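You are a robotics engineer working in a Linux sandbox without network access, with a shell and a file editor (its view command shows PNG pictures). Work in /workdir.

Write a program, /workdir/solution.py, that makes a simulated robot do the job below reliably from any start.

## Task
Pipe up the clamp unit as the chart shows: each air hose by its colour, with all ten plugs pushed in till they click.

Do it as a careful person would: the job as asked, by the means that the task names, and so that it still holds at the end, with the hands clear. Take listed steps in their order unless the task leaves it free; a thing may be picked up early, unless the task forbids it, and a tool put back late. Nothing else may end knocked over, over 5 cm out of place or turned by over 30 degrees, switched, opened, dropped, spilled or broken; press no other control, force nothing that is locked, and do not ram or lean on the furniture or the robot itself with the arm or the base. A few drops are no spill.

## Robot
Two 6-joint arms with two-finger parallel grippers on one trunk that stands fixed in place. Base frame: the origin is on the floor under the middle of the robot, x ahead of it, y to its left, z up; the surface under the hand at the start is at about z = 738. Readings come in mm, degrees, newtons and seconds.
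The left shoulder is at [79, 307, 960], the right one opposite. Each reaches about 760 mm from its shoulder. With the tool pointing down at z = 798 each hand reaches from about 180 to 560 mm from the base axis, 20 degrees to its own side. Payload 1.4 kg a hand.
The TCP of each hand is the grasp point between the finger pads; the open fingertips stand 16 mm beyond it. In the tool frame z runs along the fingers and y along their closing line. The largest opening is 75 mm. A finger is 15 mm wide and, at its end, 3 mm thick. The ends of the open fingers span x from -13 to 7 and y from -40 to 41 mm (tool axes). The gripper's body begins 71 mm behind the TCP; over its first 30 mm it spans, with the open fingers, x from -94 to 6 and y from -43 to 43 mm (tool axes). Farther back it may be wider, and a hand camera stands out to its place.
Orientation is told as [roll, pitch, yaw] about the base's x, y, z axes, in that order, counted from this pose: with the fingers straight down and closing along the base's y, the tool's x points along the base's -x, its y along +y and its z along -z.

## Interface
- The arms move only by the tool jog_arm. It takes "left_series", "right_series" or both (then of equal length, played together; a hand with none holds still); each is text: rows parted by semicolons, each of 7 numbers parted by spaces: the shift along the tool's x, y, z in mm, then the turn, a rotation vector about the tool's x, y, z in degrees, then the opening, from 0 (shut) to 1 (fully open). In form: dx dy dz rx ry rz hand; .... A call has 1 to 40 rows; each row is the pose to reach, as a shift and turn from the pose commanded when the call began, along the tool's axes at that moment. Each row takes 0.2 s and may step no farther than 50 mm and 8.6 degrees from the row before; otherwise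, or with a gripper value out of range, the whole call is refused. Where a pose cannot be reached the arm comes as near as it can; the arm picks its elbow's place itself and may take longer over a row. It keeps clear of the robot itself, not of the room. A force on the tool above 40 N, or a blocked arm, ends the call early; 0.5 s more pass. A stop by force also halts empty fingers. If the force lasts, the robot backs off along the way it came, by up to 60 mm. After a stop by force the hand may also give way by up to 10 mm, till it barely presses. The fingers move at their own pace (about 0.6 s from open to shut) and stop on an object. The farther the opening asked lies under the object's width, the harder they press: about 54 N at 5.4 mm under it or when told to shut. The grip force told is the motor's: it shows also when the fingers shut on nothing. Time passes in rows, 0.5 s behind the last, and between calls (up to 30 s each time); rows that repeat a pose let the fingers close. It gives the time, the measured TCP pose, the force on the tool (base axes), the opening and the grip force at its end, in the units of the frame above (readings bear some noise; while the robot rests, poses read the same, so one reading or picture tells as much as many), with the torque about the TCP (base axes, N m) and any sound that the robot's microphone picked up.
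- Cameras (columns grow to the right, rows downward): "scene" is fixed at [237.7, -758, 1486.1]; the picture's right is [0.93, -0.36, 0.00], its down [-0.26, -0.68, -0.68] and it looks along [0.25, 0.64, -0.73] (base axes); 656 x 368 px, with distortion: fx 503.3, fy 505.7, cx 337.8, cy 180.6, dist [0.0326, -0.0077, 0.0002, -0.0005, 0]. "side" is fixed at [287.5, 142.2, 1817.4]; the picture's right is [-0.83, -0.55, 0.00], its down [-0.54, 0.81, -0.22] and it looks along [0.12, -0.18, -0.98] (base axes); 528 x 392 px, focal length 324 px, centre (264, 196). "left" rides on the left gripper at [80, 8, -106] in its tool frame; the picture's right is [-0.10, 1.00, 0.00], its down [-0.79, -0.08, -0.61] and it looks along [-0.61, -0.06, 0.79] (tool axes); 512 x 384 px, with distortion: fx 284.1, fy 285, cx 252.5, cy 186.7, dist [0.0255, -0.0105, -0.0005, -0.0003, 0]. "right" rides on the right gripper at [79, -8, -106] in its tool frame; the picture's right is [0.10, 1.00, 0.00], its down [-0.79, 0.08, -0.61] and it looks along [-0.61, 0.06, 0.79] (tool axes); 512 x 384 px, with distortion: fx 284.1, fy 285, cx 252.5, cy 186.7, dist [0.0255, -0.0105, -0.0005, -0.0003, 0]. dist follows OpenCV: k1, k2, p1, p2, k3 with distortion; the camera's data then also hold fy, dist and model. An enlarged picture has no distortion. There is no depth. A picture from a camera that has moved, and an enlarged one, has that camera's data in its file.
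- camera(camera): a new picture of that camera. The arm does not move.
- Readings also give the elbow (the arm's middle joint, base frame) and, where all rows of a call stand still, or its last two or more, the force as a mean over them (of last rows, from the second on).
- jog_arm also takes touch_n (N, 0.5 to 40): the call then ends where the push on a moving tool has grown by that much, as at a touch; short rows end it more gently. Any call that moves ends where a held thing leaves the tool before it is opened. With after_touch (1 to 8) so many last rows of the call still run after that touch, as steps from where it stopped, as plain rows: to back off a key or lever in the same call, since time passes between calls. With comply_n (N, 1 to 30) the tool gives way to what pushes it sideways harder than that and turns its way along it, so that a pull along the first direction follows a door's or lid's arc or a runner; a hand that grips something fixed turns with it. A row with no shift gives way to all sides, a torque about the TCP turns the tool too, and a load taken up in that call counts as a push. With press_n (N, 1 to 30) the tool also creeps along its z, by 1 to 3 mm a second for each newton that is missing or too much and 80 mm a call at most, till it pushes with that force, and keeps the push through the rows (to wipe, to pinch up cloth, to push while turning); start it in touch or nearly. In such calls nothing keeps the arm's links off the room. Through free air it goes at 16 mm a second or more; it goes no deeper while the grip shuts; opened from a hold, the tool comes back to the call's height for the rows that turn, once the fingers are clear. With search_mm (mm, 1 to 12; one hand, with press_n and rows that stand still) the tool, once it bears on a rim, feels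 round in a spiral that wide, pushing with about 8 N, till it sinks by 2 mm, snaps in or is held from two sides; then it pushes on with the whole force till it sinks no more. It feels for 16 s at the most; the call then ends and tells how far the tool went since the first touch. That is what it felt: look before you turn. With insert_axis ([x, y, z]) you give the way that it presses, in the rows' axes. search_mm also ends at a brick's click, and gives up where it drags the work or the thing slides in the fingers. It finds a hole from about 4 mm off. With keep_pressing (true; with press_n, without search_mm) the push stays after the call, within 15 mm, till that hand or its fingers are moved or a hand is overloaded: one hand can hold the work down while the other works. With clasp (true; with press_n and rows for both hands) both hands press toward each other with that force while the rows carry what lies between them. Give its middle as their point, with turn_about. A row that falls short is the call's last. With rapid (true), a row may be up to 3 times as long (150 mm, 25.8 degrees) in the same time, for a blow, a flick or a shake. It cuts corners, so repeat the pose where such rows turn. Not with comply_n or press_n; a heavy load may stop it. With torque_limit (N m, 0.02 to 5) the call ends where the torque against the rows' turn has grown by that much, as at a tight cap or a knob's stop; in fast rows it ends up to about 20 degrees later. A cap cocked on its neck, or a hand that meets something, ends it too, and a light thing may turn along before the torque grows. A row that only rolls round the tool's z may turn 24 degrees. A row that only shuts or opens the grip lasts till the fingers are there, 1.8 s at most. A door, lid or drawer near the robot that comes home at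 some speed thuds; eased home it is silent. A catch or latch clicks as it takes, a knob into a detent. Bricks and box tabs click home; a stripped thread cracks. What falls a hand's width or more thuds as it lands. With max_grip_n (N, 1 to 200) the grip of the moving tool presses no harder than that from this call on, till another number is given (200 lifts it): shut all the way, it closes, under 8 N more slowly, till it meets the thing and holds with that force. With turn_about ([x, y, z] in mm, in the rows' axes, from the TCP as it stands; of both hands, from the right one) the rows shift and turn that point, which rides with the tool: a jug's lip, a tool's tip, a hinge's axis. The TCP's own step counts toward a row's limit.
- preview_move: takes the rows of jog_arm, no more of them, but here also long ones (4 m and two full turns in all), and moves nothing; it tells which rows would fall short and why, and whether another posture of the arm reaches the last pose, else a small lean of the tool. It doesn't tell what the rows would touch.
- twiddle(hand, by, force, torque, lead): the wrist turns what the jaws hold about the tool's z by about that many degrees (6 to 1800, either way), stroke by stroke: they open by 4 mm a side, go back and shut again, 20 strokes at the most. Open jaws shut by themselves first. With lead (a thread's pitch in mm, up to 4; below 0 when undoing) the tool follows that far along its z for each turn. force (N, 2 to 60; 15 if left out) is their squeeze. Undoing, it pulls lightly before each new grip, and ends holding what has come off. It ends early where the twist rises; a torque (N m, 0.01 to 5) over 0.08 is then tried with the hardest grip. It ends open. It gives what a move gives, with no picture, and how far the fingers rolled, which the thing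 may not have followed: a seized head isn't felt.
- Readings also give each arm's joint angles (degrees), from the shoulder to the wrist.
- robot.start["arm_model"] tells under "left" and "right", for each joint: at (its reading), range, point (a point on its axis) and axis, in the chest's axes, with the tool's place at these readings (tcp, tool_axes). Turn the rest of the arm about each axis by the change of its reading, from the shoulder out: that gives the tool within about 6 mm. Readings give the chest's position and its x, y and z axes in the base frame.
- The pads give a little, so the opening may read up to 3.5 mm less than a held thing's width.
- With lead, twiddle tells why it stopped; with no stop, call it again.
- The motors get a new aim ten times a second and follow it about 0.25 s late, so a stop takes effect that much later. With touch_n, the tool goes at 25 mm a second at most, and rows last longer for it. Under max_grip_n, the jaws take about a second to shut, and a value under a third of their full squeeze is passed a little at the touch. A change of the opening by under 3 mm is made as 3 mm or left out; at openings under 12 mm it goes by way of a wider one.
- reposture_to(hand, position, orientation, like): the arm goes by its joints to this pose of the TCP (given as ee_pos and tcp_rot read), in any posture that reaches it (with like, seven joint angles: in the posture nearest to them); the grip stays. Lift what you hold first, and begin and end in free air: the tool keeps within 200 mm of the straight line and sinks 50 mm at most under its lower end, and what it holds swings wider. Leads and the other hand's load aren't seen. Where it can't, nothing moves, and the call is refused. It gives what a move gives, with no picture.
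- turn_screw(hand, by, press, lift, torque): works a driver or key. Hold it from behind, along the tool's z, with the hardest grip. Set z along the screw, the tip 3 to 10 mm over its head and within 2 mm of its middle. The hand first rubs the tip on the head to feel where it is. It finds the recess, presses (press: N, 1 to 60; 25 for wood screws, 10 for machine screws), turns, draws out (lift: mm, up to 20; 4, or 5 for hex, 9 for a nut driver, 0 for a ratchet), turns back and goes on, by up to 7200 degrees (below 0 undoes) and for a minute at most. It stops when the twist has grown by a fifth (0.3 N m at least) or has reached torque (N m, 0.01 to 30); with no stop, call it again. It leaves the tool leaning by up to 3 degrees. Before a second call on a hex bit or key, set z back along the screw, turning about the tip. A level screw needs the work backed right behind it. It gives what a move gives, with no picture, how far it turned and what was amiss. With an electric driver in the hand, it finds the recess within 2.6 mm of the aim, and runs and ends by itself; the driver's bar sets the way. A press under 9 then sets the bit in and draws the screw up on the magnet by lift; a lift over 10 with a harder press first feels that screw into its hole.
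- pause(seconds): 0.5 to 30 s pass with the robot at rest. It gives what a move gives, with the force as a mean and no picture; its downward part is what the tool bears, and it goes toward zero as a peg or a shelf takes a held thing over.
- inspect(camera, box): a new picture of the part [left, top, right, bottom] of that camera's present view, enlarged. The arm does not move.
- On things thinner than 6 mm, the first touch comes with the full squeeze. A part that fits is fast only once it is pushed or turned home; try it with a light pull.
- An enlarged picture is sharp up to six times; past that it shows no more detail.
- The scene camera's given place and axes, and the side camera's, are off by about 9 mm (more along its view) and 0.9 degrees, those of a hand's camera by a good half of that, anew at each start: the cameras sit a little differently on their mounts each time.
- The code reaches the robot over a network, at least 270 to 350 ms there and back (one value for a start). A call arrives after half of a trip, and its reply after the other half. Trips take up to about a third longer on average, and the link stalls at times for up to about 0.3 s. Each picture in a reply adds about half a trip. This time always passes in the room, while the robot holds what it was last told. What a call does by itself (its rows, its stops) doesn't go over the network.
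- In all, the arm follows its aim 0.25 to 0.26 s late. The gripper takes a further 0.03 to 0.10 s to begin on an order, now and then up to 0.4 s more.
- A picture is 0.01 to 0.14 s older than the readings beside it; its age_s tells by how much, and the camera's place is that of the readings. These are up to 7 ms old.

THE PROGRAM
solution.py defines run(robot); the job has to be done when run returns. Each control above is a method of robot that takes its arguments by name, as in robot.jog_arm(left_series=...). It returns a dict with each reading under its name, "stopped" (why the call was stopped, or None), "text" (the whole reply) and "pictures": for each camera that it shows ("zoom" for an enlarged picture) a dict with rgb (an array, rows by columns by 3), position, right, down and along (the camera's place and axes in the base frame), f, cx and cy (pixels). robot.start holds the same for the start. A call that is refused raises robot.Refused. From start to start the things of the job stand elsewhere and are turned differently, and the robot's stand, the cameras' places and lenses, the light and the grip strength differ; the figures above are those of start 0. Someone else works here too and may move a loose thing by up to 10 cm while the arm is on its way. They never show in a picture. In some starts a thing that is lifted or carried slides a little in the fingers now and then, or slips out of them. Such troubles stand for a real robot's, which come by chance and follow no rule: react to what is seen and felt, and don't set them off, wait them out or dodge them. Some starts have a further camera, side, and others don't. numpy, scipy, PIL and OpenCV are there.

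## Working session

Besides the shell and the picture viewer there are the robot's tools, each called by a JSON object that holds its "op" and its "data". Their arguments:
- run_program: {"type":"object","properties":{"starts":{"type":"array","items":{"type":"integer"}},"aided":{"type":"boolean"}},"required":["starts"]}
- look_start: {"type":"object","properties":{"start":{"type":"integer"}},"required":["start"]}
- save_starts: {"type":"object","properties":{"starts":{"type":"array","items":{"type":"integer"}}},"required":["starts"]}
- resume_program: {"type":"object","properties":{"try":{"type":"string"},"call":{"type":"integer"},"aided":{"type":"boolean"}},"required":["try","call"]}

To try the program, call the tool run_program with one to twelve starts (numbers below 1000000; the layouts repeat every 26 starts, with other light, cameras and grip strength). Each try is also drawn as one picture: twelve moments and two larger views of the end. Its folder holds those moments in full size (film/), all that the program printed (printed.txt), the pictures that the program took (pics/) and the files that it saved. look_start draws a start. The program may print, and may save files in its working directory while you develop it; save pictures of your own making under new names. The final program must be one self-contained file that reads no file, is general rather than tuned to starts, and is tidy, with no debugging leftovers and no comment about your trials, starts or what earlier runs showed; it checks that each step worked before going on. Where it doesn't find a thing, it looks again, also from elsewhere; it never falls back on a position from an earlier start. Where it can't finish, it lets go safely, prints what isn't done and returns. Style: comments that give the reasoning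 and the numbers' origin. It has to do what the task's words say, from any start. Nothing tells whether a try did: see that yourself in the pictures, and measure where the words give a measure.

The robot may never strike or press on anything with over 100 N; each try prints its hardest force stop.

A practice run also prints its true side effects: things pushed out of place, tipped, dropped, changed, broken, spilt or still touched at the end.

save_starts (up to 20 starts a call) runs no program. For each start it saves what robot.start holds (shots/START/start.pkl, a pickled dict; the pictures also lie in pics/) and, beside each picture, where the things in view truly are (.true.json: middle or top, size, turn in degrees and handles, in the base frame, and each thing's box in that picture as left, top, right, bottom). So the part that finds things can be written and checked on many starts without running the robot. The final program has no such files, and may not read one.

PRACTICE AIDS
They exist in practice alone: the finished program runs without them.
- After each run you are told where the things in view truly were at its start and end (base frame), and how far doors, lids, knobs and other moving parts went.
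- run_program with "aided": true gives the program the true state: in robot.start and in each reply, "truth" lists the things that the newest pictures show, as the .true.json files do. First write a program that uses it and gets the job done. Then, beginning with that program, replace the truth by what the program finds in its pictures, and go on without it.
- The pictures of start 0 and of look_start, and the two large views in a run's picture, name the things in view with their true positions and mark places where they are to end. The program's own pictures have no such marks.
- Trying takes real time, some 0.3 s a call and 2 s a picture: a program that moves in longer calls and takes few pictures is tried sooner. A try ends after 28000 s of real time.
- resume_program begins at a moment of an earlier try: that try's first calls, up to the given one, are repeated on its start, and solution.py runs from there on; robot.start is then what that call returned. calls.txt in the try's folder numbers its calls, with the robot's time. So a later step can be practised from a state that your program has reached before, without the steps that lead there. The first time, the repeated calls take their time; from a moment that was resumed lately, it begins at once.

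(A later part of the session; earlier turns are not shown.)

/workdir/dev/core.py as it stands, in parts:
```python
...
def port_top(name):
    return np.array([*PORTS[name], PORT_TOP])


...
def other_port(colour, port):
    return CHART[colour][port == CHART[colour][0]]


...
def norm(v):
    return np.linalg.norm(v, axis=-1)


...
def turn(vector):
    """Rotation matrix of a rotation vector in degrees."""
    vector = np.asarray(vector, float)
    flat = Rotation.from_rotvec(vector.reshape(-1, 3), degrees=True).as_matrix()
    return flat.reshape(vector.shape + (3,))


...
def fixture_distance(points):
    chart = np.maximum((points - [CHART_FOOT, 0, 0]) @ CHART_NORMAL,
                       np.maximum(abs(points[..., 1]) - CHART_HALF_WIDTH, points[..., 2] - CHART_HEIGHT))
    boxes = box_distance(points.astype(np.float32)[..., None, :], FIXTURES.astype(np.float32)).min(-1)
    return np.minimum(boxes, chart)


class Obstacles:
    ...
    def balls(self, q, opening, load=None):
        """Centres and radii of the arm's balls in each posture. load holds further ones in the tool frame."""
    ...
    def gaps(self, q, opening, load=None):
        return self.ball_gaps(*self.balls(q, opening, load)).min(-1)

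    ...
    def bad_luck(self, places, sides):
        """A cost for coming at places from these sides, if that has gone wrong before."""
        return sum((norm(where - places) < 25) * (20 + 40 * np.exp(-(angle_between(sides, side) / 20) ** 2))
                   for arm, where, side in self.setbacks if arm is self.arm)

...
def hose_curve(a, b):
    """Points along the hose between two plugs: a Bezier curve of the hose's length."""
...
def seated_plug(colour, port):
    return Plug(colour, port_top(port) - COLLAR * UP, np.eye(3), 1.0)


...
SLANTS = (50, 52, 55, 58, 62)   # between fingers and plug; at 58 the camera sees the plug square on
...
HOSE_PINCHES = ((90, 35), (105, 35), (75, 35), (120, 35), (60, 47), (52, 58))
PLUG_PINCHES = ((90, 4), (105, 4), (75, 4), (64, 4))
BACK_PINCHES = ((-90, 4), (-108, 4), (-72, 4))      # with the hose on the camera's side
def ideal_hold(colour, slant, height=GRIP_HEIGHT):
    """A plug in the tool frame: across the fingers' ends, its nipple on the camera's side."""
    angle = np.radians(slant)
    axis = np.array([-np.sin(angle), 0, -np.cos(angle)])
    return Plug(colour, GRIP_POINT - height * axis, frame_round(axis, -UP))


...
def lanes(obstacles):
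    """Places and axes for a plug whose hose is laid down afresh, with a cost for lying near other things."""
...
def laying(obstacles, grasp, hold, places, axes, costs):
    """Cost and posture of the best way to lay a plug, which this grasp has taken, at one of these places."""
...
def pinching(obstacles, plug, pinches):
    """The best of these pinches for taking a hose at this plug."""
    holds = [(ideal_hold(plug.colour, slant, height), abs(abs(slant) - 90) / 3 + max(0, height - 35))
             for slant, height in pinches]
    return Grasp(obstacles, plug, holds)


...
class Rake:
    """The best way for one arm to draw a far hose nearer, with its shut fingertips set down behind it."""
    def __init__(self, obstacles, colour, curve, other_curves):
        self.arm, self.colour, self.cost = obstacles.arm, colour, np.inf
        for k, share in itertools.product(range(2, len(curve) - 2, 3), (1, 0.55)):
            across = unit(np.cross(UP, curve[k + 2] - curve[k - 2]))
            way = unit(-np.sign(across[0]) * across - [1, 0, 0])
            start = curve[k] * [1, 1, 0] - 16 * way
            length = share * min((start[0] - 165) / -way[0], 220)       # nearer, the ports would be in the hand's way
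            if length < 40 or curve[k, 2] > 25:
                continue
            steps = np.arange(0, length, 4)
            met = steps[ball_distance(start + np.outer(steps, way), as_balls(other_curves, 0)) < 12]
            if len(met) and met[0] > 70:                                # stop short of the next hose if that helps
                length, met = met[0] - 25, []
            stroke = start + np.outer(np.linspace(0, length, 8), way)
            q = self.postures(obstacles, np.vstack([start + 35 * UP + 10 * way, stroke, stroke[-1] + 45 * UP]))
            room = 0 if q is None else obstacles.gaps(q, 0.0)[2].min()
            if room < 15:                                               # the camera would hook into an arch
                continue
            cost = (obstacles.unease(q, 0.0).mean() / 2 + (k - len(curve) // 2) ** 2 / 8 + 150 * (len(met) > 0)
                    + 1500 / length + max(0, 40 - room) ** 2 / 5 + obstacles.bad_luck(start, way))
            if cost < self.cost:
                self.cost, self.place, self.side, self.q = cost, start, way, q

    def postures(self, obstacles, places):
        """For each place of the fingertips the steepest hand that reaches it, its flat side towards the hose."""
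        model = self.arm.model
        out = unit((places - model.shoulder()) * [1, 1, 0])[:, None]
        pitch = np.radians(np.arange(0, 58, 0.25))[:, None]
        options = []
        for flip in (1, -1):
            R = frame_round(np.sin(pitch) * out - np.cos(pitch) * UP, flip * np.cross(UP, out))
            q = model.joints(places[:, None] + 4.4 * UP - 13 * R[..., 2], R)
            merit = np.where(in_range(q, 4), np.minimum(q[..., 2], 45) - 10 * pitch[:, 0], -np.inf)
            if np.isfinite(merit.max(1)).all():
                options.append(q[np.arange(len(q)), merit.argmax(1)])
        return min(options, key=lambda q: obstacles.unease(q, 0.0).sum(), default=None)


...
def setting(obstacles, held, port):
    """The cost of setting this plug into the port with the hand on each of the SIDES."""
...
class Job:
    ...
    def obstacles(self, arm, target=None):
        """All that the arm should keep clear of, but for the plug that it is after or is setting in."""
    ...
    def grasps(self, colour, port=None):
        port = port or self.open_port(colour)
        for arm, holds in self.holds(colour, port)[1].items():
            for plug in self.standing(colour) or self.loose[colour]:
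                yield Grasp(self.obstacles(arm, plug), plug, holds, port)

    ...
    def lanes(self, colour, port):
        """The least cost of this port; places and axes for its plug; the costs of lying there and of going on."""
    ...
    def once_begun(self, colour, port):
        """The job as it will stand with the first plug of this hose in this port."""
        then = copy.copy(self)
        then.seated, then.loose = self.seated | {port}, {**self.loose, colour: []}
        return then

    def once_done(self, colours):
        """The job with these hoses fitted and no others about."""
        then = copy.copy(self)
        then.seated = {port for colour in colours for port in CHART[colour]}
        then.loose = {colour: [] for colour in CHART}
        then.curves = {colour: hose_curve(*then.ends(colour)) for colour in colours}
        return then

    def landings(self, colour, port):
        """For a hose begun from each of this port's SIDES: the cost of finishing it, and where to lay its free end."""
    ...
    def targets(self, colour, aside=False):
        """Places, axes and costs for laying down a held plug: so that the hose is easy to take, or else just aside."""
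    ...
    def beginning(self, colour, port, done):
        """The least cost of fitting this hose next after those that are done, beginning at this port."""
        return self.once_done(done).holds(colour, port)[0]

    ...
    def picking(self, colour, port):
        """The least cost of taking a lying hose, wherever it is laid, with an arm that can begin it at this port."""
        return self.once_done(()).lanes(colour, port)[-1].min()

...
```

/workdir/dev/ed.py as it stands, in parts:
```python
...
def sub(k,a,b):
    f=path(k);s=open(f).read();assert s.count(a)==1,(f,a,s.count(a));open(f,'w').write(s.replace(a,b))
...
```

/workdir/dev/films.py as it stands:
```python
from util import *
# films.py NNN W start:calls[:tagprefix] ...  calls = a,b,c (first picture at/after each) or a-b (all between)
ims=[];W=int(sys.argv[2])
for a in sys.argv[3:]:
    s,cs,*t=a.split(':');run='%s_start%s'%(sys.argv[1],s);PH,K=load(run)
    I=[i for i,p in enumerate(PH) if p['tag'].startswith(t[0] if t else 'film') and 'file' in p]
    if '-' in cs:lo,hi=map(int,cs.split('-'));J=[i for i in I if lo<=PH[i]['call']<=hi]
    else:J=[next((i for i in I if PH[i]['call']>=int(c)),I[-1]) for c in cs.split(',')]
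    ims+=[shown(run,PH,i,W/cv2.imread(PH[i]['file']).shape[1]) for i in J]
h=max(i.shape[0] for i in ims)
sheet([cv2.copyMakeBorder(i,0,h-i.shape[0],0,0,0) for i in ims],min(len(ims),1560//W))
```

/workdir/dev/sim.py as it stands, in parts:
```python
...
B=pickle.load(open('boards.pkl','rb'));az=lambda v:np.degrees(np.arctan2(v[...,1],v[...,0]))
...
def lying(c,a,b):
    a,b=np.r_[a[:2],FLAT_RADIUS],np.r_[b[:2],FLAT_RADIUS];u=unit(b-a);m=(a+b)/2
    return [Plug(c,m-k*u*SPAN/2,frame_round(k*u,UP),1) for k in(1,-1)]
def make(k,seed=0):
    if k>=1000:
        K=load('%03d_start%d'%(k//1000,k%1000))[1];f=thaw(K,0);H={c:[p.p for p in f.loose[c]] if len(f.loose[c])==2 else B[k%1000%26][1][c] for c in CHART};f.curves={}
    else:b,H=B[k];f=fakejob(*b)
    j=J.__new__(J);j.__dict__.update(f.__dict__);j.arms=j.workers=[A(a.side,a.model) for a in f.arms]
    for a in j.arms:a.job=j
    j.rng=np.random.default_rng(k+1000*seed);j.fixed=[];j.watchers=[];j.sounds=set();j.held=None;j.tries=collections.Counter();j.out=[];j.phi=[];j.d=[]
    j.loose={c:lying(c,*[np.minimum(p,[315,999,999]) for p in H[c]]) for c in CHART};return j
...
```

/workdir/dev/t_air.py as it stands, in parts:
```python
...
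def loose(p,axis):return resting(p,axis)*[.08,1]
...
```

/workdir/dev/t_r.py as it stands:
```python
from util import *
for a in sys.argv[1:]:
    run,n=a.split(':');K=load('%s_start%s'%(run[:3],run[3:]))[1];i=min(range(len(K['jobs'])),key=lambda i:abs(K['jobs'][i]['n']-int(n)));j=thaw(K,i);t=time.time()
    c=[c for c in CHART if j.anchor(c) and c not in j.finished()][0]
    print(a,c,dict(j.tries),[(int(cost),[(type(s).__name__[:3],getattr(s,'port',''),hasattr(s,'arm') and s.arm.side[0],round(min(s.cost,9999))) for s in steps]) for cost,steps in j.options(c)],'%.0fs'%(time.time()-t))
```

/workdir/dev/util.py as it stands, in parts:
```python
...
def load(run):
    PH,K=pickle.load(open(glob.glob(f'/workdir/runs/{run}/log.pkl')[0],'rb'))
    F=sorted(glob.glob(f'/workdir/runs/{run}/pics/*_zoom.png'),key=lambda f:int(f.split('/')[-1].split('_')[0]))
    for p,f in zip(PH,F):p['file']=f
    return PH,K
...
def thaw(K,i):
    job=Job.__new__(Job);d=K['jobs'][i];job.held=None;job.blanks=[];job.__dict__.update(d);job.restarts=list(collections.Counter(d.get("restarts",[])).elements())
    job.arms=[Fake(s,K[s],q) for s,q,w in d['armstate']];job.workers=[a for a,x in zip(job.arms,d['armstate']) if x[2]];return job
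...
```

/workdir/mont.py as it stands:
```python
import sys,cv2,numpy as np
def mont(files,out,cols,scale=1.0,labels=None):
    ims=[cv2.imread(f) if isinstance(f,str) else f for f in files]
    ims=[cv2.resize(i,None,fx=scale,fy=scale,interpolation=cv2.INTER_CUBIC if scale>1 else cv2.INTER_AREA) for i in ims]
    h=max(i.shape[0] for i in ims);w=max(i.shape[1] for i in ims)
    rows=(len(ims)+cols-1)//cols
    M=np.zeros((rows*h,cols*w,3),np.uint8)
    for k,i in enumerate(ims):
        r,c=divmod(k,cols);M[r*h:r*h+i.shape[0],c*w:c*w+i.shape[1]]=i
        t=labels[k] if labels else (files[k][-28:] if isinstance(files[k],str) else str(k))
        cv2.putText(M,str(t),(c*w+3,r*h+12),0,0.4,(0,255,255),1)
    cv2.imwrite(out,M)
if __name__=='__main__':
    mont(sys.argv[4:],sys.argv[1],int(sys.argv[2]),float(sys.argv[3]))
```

View /workdir/v/a.png

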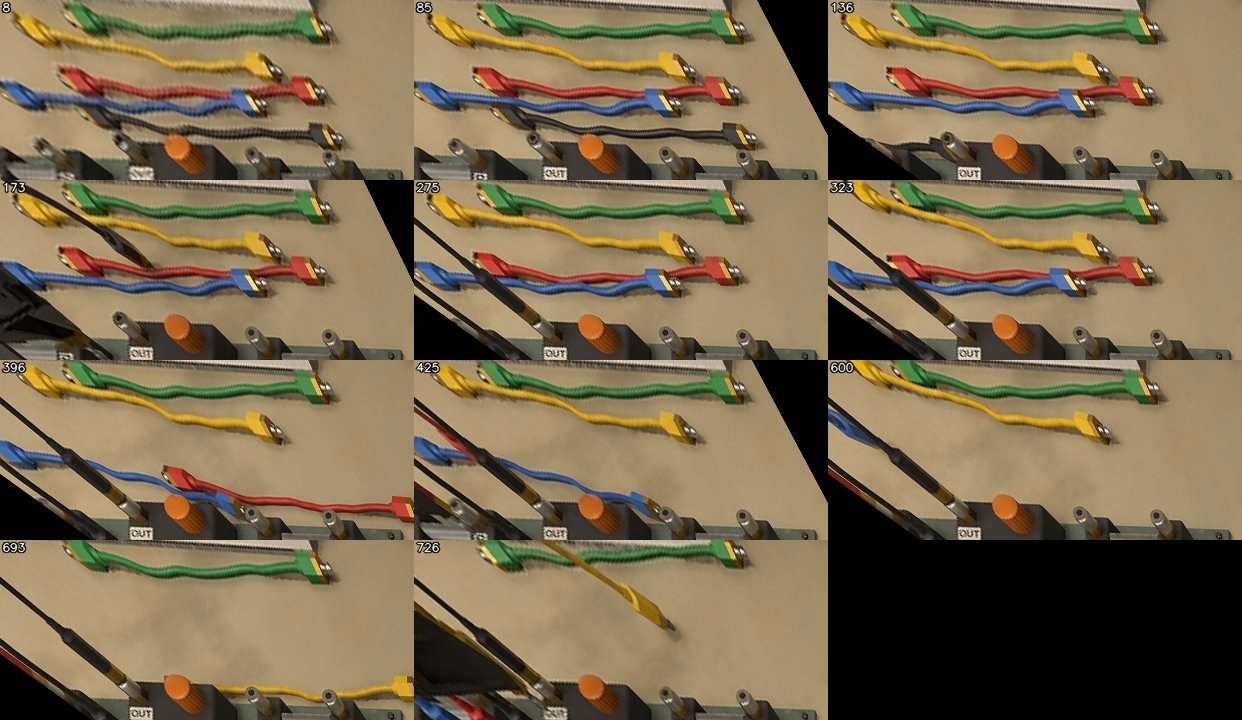

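```bash
cd /workdir/dev; export OMP_NUM_THREADS=1 OPENBLAS_NUM_THREADS=1; cat > t_mg.py <<'EOF'
from sim import *
ks=sorted(B)[int(sys.argv[1])::2]
for k in ks:
    b,H=B[k];Rb=turn([0,0,b[3]])
    if any(len(v)!=2 for v in H.values()):continue
    far={c:min(norm((Rb@p+b[:3])[:2]-[60,s*300]) for p in H[c] for s in(1,-1)) for c in H}
    j=None
    for c in H:
        if far[c]<620:continue
        if j is None:j=make(k);j.restarts=[];j.blanks=[]
        t=j.once_done(());out=[]
        for d in(0,10,20,30):
            P=lying(c,*[np.minimum(p+[d,0,0],[max(p[0],328),999,999]) for p in H[c]]);cv=hose_curve(*P)
            pc=min(pinching(t.obstacles(a),p,F).cost for a in j.workers for p in P for F in(HOSE_PINCHES,BACK_PINCHES))
            rc=min(Rake(t.obstacles(a),c,cv,[]).cost for a in j.workers)
            out.append('%.0f/%.0f'%(min(pc,999),min(rc,999)))
        print(k,k%26,c,'%.0f'%far[c],[int(p[0]) for p in H[c]],*out,flush=True)
EOF
python3 t_mg.py 0 > ../v/m0.txt 2>&1 & python3 t_mg.py 1 > ../v/m1.txt 2>&1; wait; sort -k4 -n ../v/m0.txt ../v/m1.txt
```

```text
17 17 red 620 [176, 224] 40/31 68/25 68/22 111/20
563 17 red 620 [175, 223] 40/30 68/26 68/23 111/20
528 8 red 621 [210, 228] 68/23 68/20 99/18 111/17
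104 0 red 622 [212, 213] 30/25 38/22 42/19 68/17
24 24 green 622 [301, 292] 68/12 69/11 111/11 112/10
312 0 red 622 [226, 225] 30/21 38/19 41/17 68/16
572 0 red 622 [219, 219] 29/23 38/20 41/18 68/16
16 16 green 631 [331, 297] 128/11 124/11 125/10 127/28
510 16 green 631 [332, 297] 130/11 126/11 126/10 128/39
536 16 green 631 [318, 288] 125/11 999/11 999/11 999/11
562 16 green 631 [335, 297] 999/11 999/10 999/10 999/52
515 21 red 632 [217, 218] 58/23 68/21 81/19 111/17
522 2 green 632 [284, 327] 111/11 111/11 113/11 999/10
541 21 red 632 [227, 228] 56/20 68/18 80/17 111/15
543 23 red 632 [212, 263] 38/18 43/17 68/15 71/14
548 2 green 632 [290, 332] 111/11 111/11 113/10 999/10
567 21 red 632 [223, 228] 58/21 68/19 81/17 111/16
507 13 green 634 [303, 295] 68/12 68/11 111/10 111/10
533 13 green 634 [301, 292] 68/12 68/11 111/11 111/10
109 5 red 639 [216, 232] 68/21 68/19 111/17 111/16
504 10 green 639 [301, 315] 111/11 111/11 117/10 138/50
525 5 red 639 [222, 240] 68/20 68/18 111/16 111/15
556 10 green 639 [282, 294] 111/12 111/12 999/11 999/11
582 10 green 639 [285, 300] 111/12 111/11 999/11 999/10
12 12 red 640 [228, 253] 999/18 999/17 999/16 999/16
504 10 yellow 640 [252, 274] 999/15 999/14 999/14 999/17
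505 11 red 640 [203, 212] 124/27 999/24 999/21 999/20
532 12 red 640 [233, 257] 999/17 999/16 999/15 999/15
556 10 yellow 640 [234, 255] 999/18 999/16 999/16 999/15
558 12 red 640 [238, 263] 999/16 999/15 999/15 999/15
582 10 yellow 640 [236, 259] 999/17 999/16 999/15 999/15
528 8 blue 643 [172, 196] 999/48 999/35 999/30 999/28
0 0 green 645 [273, 305] 69/12 111/12 113/11 999/11
520 0 green 645 [268, 302] 69/13 111/12 113/11 999/11
546 0 green 645 [287, 319] 69/11 111/11 111/11 111/10
598 0 green 645 [272, 303] 69/12 111/12 113/11 999/11
529 9 green 646 [306, 285] 999/12 999/12 999/12 999/16
555 9 green 646 [305, 283] 999/12 999/12 999/12 999/15
581 9 green 646 [300, 279] 999/12 999/12 999/12 999/15
9 9 green 646 [304, 281] 999/12 999/12 999/12 999/15
104 0 yellow 649 [227, 255] 111/18 111/16 999/15 999/14
312 0 yellow 649 [242, 268] 111/16 111/15 999/14 999/13
572 0 yellow 649 [235, 261] 111/17 111/15 999/14 999/13
529 9 yellow 650 [283, 272] 999/15 999/14 999/17 999/22
555 9 yellow 650 [282, 270] 999/15 999/14 999/17 999/17
581 9 yellow 650 [277, 266] 999/15 999/14 999/17 999/17
9 9 yellow 650 [281, 269] 999/15 999/14 999/17 999/17
528 8 green 656 [235, 250] 999/18 999/16 999/16 999/16
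108 4 yellow 657 [279, 239] 999/16 999/18 999/25 999/24
109 5 yellow 657 [244, 247] 999/17 999/16 999/15 999/15
4 4 yellow 657 [292, 251] 999/15 999/17 999/23 999/23
525 5 yellow 657 [250, 255] 999/16 999/15 999/14 999/14
550 4 yellow 657 [283, 242] 999/16 999/18 999/24 999/23
576 4 yellow 657 [295, 252] 999/15 999/18 999/23 999/23
628 4 yellow 657 [285, 246] 999/15 999/18 999/24 999/23
12 12 yellow 660 [263, 265] 111/15 112/14 999/13 999/12
532 12 yellow 661 [271, 270] 111/14 114/13 999/12 999/12
558 12 yellow 661 [274, 276] 111/13 114/13 999/12 999/11
14 14 green 667 [283, 199] 999/18 999/19 999/29 999/47
300 14 green 667 [292, 213] 999/16 999/18 999/27 999/34
543 23 green 668 [287, 302] 112/12 999/11 999/11 999/10
560 14 green 668 [306, 224] 999/15 999/17 999/26 999/33
301 15 green 670 [301, 235] 999/14 999/13 999/13 999/13
12 12 green 673 [277, 287] 999/13 999/13 999/14 999/22
532 12 green 673 [283, 292] 999/13 999/12 999/13 999/21
558 12 green 673 [288, 298] 999/12 999/12 999/13 999/21
14 14 red 681 [309, 183] 999/17 999/15 999/14 999/14
300 14 red 681 [316, 194] 999/15 999/14 999/14 999/13
560 14 red 681 [332, 207] 999/14 999/13 999/13 999/13
17 17 yellow 683 [202, 252] 999/24 999/27 999/33 999/42
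563 17 yellow 683 [201, 250] 999/25 999/35 999/33 999/42
318 6 green 685 [280, 315] 999/13 999/15 999/15 999/21
526 6 green 685 [268, 299] 999/14 999/16 999/21 999/39
578 6 green 685 [276, 308] 999/13 999/16 999/51 999/39
6 6 green 685 [278, 311] 999/13 999/16 999/30 999/21
515 21 green 688 [284, 276] 999/13 999/13 999/17 999/40
541 21 green 688 [294, 286] 999/12 999/13 999/16 999/40
567 21 green 688 [290, 285] 999/13 999/13 999/16 999/40
588 16 green 689 [328, 300] 999/15 999/21 999/16 999/70
109 5 green 690 [279, 284] 999/13 999/13 999/16 999/999
525 5 green 690 [285, 292] 999/13 999/12 999/16 999/40
17 17 green 692 [308, 298] 999/16 999/22 999/39 999/999
528 8 yellow 692 [257, 265] 999/25 999/32 999/54 999/999
563 17 green 692 [307, 296] 999/17 999/22 999/39 999/999
104 0 green 695 [268, 303] 999/13 999/12 999/16 999/29
312 0 green 695 [283, 316] 999/12 999/11 999/12 999/15
572 0 green 695 [276, 309] 999/12 999/12 999/15 999/21
108 4 green 700 [296, 299] 999/22 999/30 999/999 999/999
4 4 green 700 [309, 310] 999/21 999/30 999/999 999/999
550 4 green 700 [300, 302] 999/22 999/30 999/999 999/999
576 4 green 700 [311, 311] 999/21 999/29 999/999 999/999
628 4 green 700 [302, 307] 999/22 999/30 999/999 999/999
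20 20 green 702 [284, 324] 999/11 999/11 999/11 999/11
566 20 green 702 [275, 313] 999/12 999/11 999/12 999/15
318 6 yellow 703 [294, 309] 999/39 999/52 999/999 999/999
526 6 yellow 703 [283, 294] 999/40 999/53 999/999 999/999
578 6 yellow 703 [290, 303] 999/40 999/999 999/999 999/999
6 6 yellow 703 [292, 306] 999/40 999/999 999/999 999/999
```

```bash
cd /workdir/dev; export OMP_NUM_THREADS=1 OPENBLAS_NUM_THREADS=1; git -C /workdir status >/dev/null 2>&1; diff -rq ../src ../v/src052; grep -n "HOSE_RADIUS\b.*=\|FLAT_RADIUS.*=\|HOSE_END.*=\|HOSE_LENGTH.*=" ../src/d_plug.py; cat > e.py <<'EOF'
from ed import *
sub('g','''        for k, share in itertools.product(range(2, len(curve) - 2, 3), (1, 0.55)):
''','''        # With less than 20 mm behind the hose, slanting fingers may ride over it.
        for behind, k, share in itertools.product((20, 14, 8), range(2, len(curve) - 2, 3), (1, 0.55)):
''')
sub('g','''            start = curve[k] * [1, 1, 0] - 16 * way
''','''            start, risk = curve[k] * [1, 1, 0] - behind * way, (20 - behind) ** 2
''')
sub('g','''            if length < 40 or curve[k, 2] > 25:
''','''            if length < 40 or curve[k, 2] > 25 or risk > self.cost:
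''')
sub('g','''                    + 1500 / length + max(0, 40 - room) ** 2 / 5 + obstacles.bad_luck(start, way))
''','''                    + 1500 / length + max(0, 40 - room) ** 2 / 5 + obstacles.bad_luck(start, way) + risk)
''')
sub('g','''        pitch = np.radians(np.arange(0, 58, 0.25))[:, None]
''','''        pitch = np.radians(np.arange(0, 64, 0.25))[:, None]             # any flatter, its body would touch the table
''')
EOF
python3 e.py; cd ..; python3 build.py; cd dev; python3 t_628.py | cut -c1-220
```

```text
5:TIP, COLLAR, BODY, SHOULDER_OF_PLUG, NECK, HOSE_END = -25.0, -12.0, -5.0, 14.0, 16.0, 22.0
6:CORNER_RADIUS, FLAT_RADIUS, NIPPLE_RADIUS, HOSE_RADIUS, HOSE_LENGTH = 9.0, 7.8, 3.75, 3.0, 280.0
black left [array([171., 136.]), array([ 155., -196.])] pinch [[69, 9999, 49], [9999, 9999, 9999]] rake inf False
black right [array([171., 136.]), array([ 155., -196.])] pinch [[9999, 9999, 9999], [14, 12, 3]] rake inf False
red left [array([216., 161.]), array([ 219., -171.])] pinch [[9999, 9999, 9999], [9999, 9999, 9999]] rake 180 (array([237.,  -4.,   0.]), array([24., 82., 45., -4., 86., 88.]), 'pitch 56')
red right [array([216., 161.]), array([ 219., -171.])] pinch [[9999, 9999, 9999], [68, 9999, 88]] rake 78 (array([ 238., -119.,    0.]), array([ 8., 74., 45., 29., 87., 86.]), 'pitch 32')
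blue left [array([194., 245.]), array([198., -87.])] pinch [[39, 132, 77], [9999, 9999, 9999]] rake 74 (array([214., 191.,   0.]), array([ 18.,  73.,  45.,  32.,  92., -86.]), 'pitch 29')
blue right [array([194., 245.]), array([198., -87.])] pinch [[9999, 9999, 9999], [111, 9999, 86]] rake 179 (array([209., 154.,   0.]), array([30., 90., 35., -9., 86., 89.]), 'pitch 64')
yellow left [array([286., 223.]), array([ 247., -107.])] pinch [[9999, 9999, 9999], [9999, 9999, 9999]] rake 28 (array([293., 117.,   0.]), array([ 22.,  85.,  45., -13.,  94., -88.]), 'pitch 62')
yellow right [array([286., 223.]), array([ 247., -107.])] pinch [[9999, 9999, 9999], [9999, 9999, 9999]] rake 178 (array([283.,  26.,   0.]), array([ 19.,  89.,  38., -11.,  86.,  88.]), 'pitch 64')
green left [array([303., 154.]), array([ 307., -178.])] pinch [[9999, 9999, 9999], [9999, 9999, 9999]] rake 351 (array([311., 117.,   0.]), array([ 22.,  93.,  28.,  -6.,  94., -88.]), 'pitch 64')
green right [array([303., 154.]), array([ 307., -178.])] pinch [[9999, 9999, 9999], [9999, 9999, 9999]] rake 45 (array([ 326., -123.,    0.]), array([  6.,  85.,  45., -15.,  86.,  88.]), 'pitch 64')
green left [array([309., 153.]), array([ 329., -178.])] pinch [[9999, 9999, 9999], [9999, 9999, 9999]] rake inf False
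green right [array([309., 153.]), array([ 329., -178.])] pinch [[9999, 9999, 9999], [9999, 9999, 9999]] rake 88 (array([ 340., -126.,    0.]), array([ 6., 91., 33., -8., 86., 88.]), 'pitch 64')
```

```bash
cd /workdir/dev; for s in 580 8 320; do echo == $s; grep "##\|carried\|end seen\|survey green\|choose" ../runs/051_start$s/trace.txt | cut -c1-170 | head -34; done
```

```text
== 580
 90   125  survey green ['p[ 252.8 -147.6    9.6] tilt 90 az -88 s0.76', 'p[239.2 175.1   8.7] tilt 90 az 93 s0.71']
 91   125  choose cost 128/128 op 43 [-4.  -4.  12.6] [13. 61. 78. 33. 51. 83.] [239. 175.   8.] sl 50 h 2 {}
 91   125 ## taking the green hose to port FEED B with the right arm
120   262  carried FEED B side 98 aim -10
121   262  end seen None #58
122   262  end seen None #59
176   344  survey green ['p[  33.3 -428.    21. ] tilt 25 az -102 s0.60']
177   344  choose cost 334/11 op 32 [-3.  -0.  11.5] [-105.   74.   92.   63.   15.   14.] [  33. -428.   21.] sl -90 h 4 {}
177   344 ## shifting the green hose with the right arm
181   355 ## the green plug is not seen where it was
212   400  survey green ['p[  33.3 -428.    21. ] tilt 25 az -102 s0.60']
213   400  choose cost 356/64 op 32 [-3.   0.  11.5] [-102.   56.  104.   43.   35.   37.] [  33. -428.   21.] sl -72 h 4 {}
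213   400 ## shifting the green hose with the right arm
218   414 ## the green plug is not seen where it was
273   509  survey green []
274   509  choose cost 32/32 op 32 [-3.   0.  11.5] [ 17.  65.  71.  61. 117. -57.] [269. -69.   8.] sl 55 h 2 {}
274   509 ## taking the yellow hose to port FEED A with the right arm
294   564  carried FEED A side -110 aim 60
295   564  end seen 72 #162
342   618  choose cost 3/3 op 32 [-3.   0.  11.5] [ 57.  66.  48.  53.  85. -57.] [147.  83.  21.] sl 58 h 2 {}
342   618 ## taking the yellow hose to port 3 with the left arm
365   679  carried 3 side 40 False
406   757 ## something keeps the yellow plug from port 3
410   764  carried 3 side 56 False
454   810  choose cost 58/58 op 32 [-3.   0.  11.5] [ -3.  44. 113.  24. 120. -83.] [ 231. -224.    8.] sl 58 h 2 {}
454   810 ## taking the red hose to port 2 with the right arm
479   898  carried 2 side -56 aim 40
480   898  end seen 58 #264
524   948  choose cost 8/8 op 32 [-3.   0.  11.5] [  45.   44.   92.   47.   85. -107.] [113. 246.  19.] sl 55 h 2 {}
524   948 ## taking the red hose to port CLAMP B with the left arm
539   994  carried CLAMP B side 50 False
584  1045  choose cost 4/4 op 32 [-3.  -0.5 11.6] [ 45.  71.  53.  66. 115. -46.] [177. 295.   8.] sl 62 h 3 {}
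584  1045 ## taking the blue hose to port 1 with the left arm
595  1086 ##   !call 595 jog_arm {'stopped': 'stopped in row 10 (left hand): the held thing left the tool; the commanded pose is now the measured one'}
== 8
 92   134  survey green ['p[ 283.4 -119.3   14.5] tilt 89 az -87 s0.87', 'p[268.1 206.2  17.8] tilt 91 az 93 s0.69']
 93   134  choose cost 45/45 op 43 [-3.  -0.4 11.5] [17. 52. 95.  1. 61. 84.] [268. 206.  18.] sl 50 h 2 {}
 93   134 ## taking the green hose to port FEED B with the right arm
119   272  carried FEED B side 100 aim -5
120   272  end seen -32 #58
131   307  carried FEED B side 100 aim 17
132   307  end seen -33 #64
143   341  carried FEED B side 100 aim 39
144   341  end seen -16 #70
186   389  survey green ['p[ 289.8 -324.8   17.3] tilt 52 az -6 s0.72']
187   389  choose cost 159/115 op 43 [-3.1 -1.5 11.7] [-19.  45. 105.  15. 145. 107.] [ 290. -325.   17.] sl 64 h 4 {}
187   389 ## shifting the green hose with the right arm
196   434 ## the fingers do not hold the green plug: they are 0.0 mm apart
211   447  survey green ['p[ 274.5 -366.3   17.5] tilt 54 az -22 s0.64']
212   447  choose cost 76/76 op 32 [-3.3 -3.7 11.8] [-25.  46. 131. -47. 145. 101.] [ 274. -366.   17.] sl 50 h 2 {}
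212   447 ## taking the green hose to port FEED A with the right arm
215   469 ## the green plug cannot be taken as it lies
230   483  survey green ['p[ 274.5 -368.2   15.8] tilt 55 az -23 s0.84']
231   483  choose cost 32/32 op 32 [-3.   0.  11.5] [ 17.  64.  72.  60. 118. -54.] [269. -68.   8.] sl 55 h 2 {}
231   483 ## taking the yellow hose to port FEED A with the right arm
252   556  carried FEED A side -112 aim 55
253   556  end seen 63 #136
291   611  choose cost 5/5 op 32 [-3.   0.  11.5] [ 58.  72.  36.  58.  91. -61.] [174.  78.  21.] sl 58 h 2 {}
291   611 ## taking the yellow hose to port 3 with the left arm
309   662  carried 3 side 40 False
365   774 ## something keeps the yellow plug from port 3
369   782  carried 3 side 60 False
403   830  choose cost 66/66 op 32 [-3.   0.  11.5] [ -3.  44. 111.  28. 120. -82.] [ 232. -220.    8.] sl 58 h 2 {}
403   830 ## taking the red hose to port 2 with the right arm
426   913  carried 2 side -56 aim 40
427   913  end seen 54 #222
464   973  choose cost 6/6 op 32 [-3.  -0.  11.5] [  44.   43.   92.   48.   85. -106.] [115. 245.  20.] sl 55 h 2 {}
464   973 ## taking the red hose to port CLAMP B with the left arm
481  1016  carried CLAMP B side 54 False
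== 320
 87   126  survey green ['p[ 254.1 -147.7   10. ] tilt 90 az -87 s0.85', 'p[239.9 173.8   9.3] tilt 90 az 93 s0.69']
 88   126  choose cost 143/143 op 43 [-4.  -4.  12.7] [13. 61. 79. 33. 51. 83.] [240. 174.   8.] sl 50 h 2 {}
 88   126 ## taking the green hose to port FEED B with the right arm
119   264  carried FEED B side 98 aim -10
120   264  end seen None #57
121   264  end seen -42 #58
132   297  carried FEED B side 98 aim 15
133   297  end seen None #64
134   297  end seen -39 #65
145   332  carried FEED B side 98 aim 38
146   332  end seen None #71
147   332  end seen -27 #72
185   386  survey green ['p[ 273.9 -349.2   18. ] tilt 50 az -18 s0.64']
186   386  choose cost 56/56 op 32 [-3.2 -2.9 11.8] [-22.  45. 131. -42. 145. 100.] [ 274. -349.   18.] sl 52 h 3 {}
186   386 ## taking the green hose to port FEED A with the right arm
202   441  carried FEED A side 122 False
233   479  survey green ['p[  76.2 -134.5   57.8] tilt 2 az -137 s1.00']
234   479  choose cost 11/11 op 32 [-3.  -0.  11.5] [ 69.  60.  73. -15.  71.  -8.] [  76. -134.   58.] sl 58 h 2 {}
234   479 ## taking the green hose to port 4 with the left arm
253   528  carried 4 side 46 False
298   598  survey green []
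299   598  choose cost 37/37 op 43 [-3.1 -1.1 11.6] [ 46.  79.  37.  59. 121. -79.] [262. 252.   8.] sl 62 h 3 {}
299   598 ## taking the yellow hose to port 3 with the left arm
331   694  carried 3 side 82 aim -30
332   694  end seen -54 #169
368   741  choose cost 307/2 op 32 [-3.  -0.  11.5] [-41.  57.  86.  68.  78.   7.] [ 128. -243.   18.] sl -90 h 4 {}
368   741 ## shifting the yellow hose with the right arm
397   800  choose cost 34/15 op 23 [-3.   0.  11.5] [ 63.  90.  34. -21.  46. -66.] [ 172. -197.   18.] sl 75 h 35 {}
397   800 ## shifting the yellow hose with the left arm
407   830 ## the fingers do not get round the yellow plug
421   842  choose cost 35/8 op 32 [-3.   0.  11.5] [-29.  46.  97.  52.  82.   8.] [ 168. -209.   19.] sl -72 h 4 {}
421   842 ## shifting the yellow hose with the right arm
451   912  choose cost 25/25 op 32 [-3.   0.  11.5] [ 52.  46. 107. -27.  67. -44.] [155.  64.  21.] sl 62 h 3 {}
451   912 ## taking the yellow hose to port FEED A with the left arm
```

```bash
cd /workdir/dev; export OMP_NUM_THREADS=1 OPENBLAS_NUM_THREADS=1; cat > t.py <<'EOF'
from util import *
np.set_printoptions(linewidth=250)
for run in('051_start580','051_start8'):
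    K=load(run)[1];j=thaw(K,0);j.held=None
    print(run,K['right'].origin,K['right'].x[5]);A=np.arange(0,360,2);S=slice(0,None,6)
    f=lambda c:' '.join('%4d'%min(x,9999) if x<9999 else '   -' for x in c[S])
    print('%-22s'%'side',f((A+180)%360-180))
    for port in('FEED B','4'):
        l,w=j.landings('green',port);print('%-22s'%(port+' landing'),f(l));print('%-22s'%'  way',f(np.degrees(np.arctan2(w[:,1],w[:,0]))))
        for arm in j.workers:
            ob=j.obstacles(arm,seated_plug('green',port))
            print('%-22s'%('  setting '+arm.side),f(np.min([setting(ob,ideal_hold('green',s),port) for s in SLANTS],0)))
        print('  beginning',j.beginning('green',port,frozenset()),'picking',j.picking('green',port),[(g.arm.side,round(min(g.cost,9999))) for g in j.grasps('green',port)])
        t=j.once_begun('green',port);le,pl,ax,cr,co=t.lanes('green',other_port('green',port));d=pl-port_top(port)
        print('  lanes',round(le),[(int(np.degrees(np.arctan2(x[1],x[0]))),int(c)) for x,c in zip(d,co)][::2])
EOF
python3 t.py
```

```text
051_start580 [ 207.3 -183.   737.4] -11.701108375017132
side                      0   12   24   36   48   60   72   84   96  108  120  132  144  156  168 -180 -168 -156 -144 -132 -120 -108  -96  -84  -72  -60  -48  -36  -24  -12
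FEED B landing          752 1021 1347 1255  977  756  593  487  425  378  347  320  293  241  187  172  172  172  172  172  172  172  172  172  172  172  200  269  387  541
  way                    70   70   70  -19  -19  -19  -19  -19  -14   -4    4   19   29   50   55   59   59   59   59   59   59   59   59   59   59   59   59   65   70   70
  setting left            -    -    -    -    -    -    -    -    -    -    -    -    -    -    -    -    -    -    -    -    -    -    -    -    -    -    -    -    -    -
  setting right           -    -    -    -    -    -    -    1    0  100    -    -    -    -    -    -    -    -    -    -    -    -    -    -    -    -    -    -    -    -
  beginning 214.1276273274682 picking 190.2907919878857 [('left', 9999), ('left', 9999), ('right', 140), ('right', 128)]
  lanes 30 [(-19, 900), (-9, 900), (0, 900), (10, 900), (19, 900), (29, 640), (40, 346), (50, 309), (59, 51), (70, 43)]
4 landing              1455 1170  921  729  594  492  421  378  343  315  308  308  308  308  308  308  308  308  308  308  311  332  341  348  381  450  558  706  898 1147
  way                    50  -50  -50  -50  -50  -40  -35  -29  -14  -10   -5   -5   -5   -5   -5   -5   -5   -5   -5   -5    0    5   29   35   35   40   45   50   50   50
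  setting left            -    -    -    -   34   78   99    -    -    -    -    -    -    -    -    -    -    -    -    -    -    -    -    -    -    -    -    -    -    -
  setting right           -    -    -    -    -    -    -    -    -    -    -    -    -    -    -    -    -    -    -    -    -    -    -    -    -    -    -    -    -    -
  beginning 583.9759551319719 picking 3.853574613579295 [('left', 9999), ('left', 9999), ('right', 9999), ('right', 9999)]
  lanes 3 [(-50, 372), (-40, 376), (-29, 357), (-19, 352), (-10, 278), (0, 262), (10, 300), (19, 378), (29, 259), (40, 390), (50, 253)]
051_start8 [ 207.3 -183.1  743.3] -11.78054978999556
side                      0   12   24   36   48   60   72   84   96  108  120  132  144  156  168 -180 -168 -156 -144 -132 -120 -108  -96  -84  -72  -60  -48  -36  -24  -12
FEED B landing          779 1048 1374 1271  993  772  609  503  441  394  363  336  311  281  232  214  214  214  214  214  214  214  214  214  214  214  241  303  414  568
  way                    70   70   70  -19  -19  -19  -19  -19  -14   -4    4   14   29   45   55   59   59   59   59   59   59   59   59   59   59   59   65   65   70   70
  setting left            -    -    -    -    -    -    -    -    -    -    -    -    -    -    -    -    -    -    -    -    -    -    -    -    -    -    -    -    -    -
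  setting right           -    -    -    -    -    -    -    1    0  109    -    -    -    -    -    -    -    -    -    -    -    -    -    -    -    -    -    -    -    -
  beginning 259.33179690899465 picking 166.84644369358688 [('left', 9999), ('left', 9999), ('right', 213), ('right', 45)]
  lanes 43 [(-19, 900), (-9, 900), (0, 900), (10, 900), (19, 900), (29, 654), (40, 401), (50, 316), (59, 68), (70, 50)]
4 landing              1458 1162  912  720  586  486  421  387  360  338  336  336  336  336  336  336  336  336  336  336  340  340  340  347  381  451  561  709  901 1151
  way                    50  -50  -50  -50  -50  -45  -40  -29  -19  -10   -5   -5   -5   -5   -5   -5   -5   -5   -5   -5   29   29   29   29   35   40   45   50   50   50
  setting left            -    -    -    -   42   79  110    -    -    -    -    -    -    -    -    -    -    -    -    -    -    -    -    -    -    -    -    -    -    -
  setting right           -    -    -    -    -    -    -    -    -    -    -    -    -    -    -    -    -    -    -    -    -    -    -    -    -    -    -    -    -    -
  beginning 590.636374398113 picking 387.27295966488316 [('left', 9999), ('left', 493), ('right', 9999), ('right', 9999)]
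  lanes 3 [(-50, 358), (-40, 369), (-29, 376), (-19, 353), (-10, 290), (0, 331), (10, 310), (19, 363), (29, 260), (40, 388), (50, 258)]
```

```bash
cd /workdir/dev; export OMP_NUM_THREADS=1 OPENBLAS_NUM_THREADS=1; python3 t_r.py 0518:187 0518:231 051580:274; cat > t.py <<'EOF'
from util import *
K=load('051_start8')[1];i=min(range(len(K['jobs'])),key=lambda i:abs(K['jobs'][i]['n']-231));j=thaw(K,i);p=j.loose['green'][0];arm=j.arms[1];ob=j.obstacles(arm,p)
for P in HOSE_PINCHES[:3]+PLUG_PINCHES+BACK_PINCHES:
    g=pinching(ob,p,[P]);print(P,round(min(g.cost,1e5)),hasattr(g,'q') and (g.q.round(),ob.gaps(g.q,32),g.side))
    if hasattr(g,'q'):
        c,r=ob.balls(g.above,32);k=(fixture_distance(c)-r).argmin();print('    nearest',c[k],r[k],(fixture_distance(c)-r)[k],'lay %.0f'%laying(ob,g,g.hold,*j.targets('green'))[0])
EOF
python3 t.py; python3 films.py 051 390 8:186-232 580:120-215
```

```text
0518:187 green {} [(420, [('Res', '', False, 9999)]), (150, [('Gra', 'FEED A', 'l', 9999), ('Gra', 'FEED A', 'r', 51)]), (0, [('Gra', '4', 'l', 9999), ('Gra', '4', 'r', 9999)]), (30, [('Shi', '', 'l', 9999), ('Shi', '', 'r', 159), ('Shi', '', 'l', 9999), ('Shi', '', 'r', 9999)]), (120, [])] 8s
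0518:231 green {(<class 'core.Shift'>, 'green'): 1, (<class 'core.Grasp'>, 'green'): 1} [(280, [('Res', '', False, 9999)]), (160, [('Gra', 'FEED A', 'l', 9999), ('Gra', 'FEED A', 'r', 9999)]), (0, [('Gra', '4', 'l', 9999), ('Gra', '4', 'r', 9999)]), (90, [('Shi', '', 'l', 9999), ('Shi', '', 'r', 9999), ('Shi', '', 'l', 9999), ('Shi', '', 'r', 9999)]), (180, [])] 7s
051580:274 green {(<class 'core.Shift'>, 'green'): 2} [(280, [('Res', '', False, 9999)]), (150, [])] 5s
(90, 35) 100000 False
(105, 35) 100000 False
(75, 35) 100000 False
(90, 4) 100000 False
(105, 4) 100000 False
(75, 4) 100000 False
(64, 4) 100000 False
(-90, 4) 100000 False
(-108, 4) 100000 False
(-72, 4) 100000 False
```

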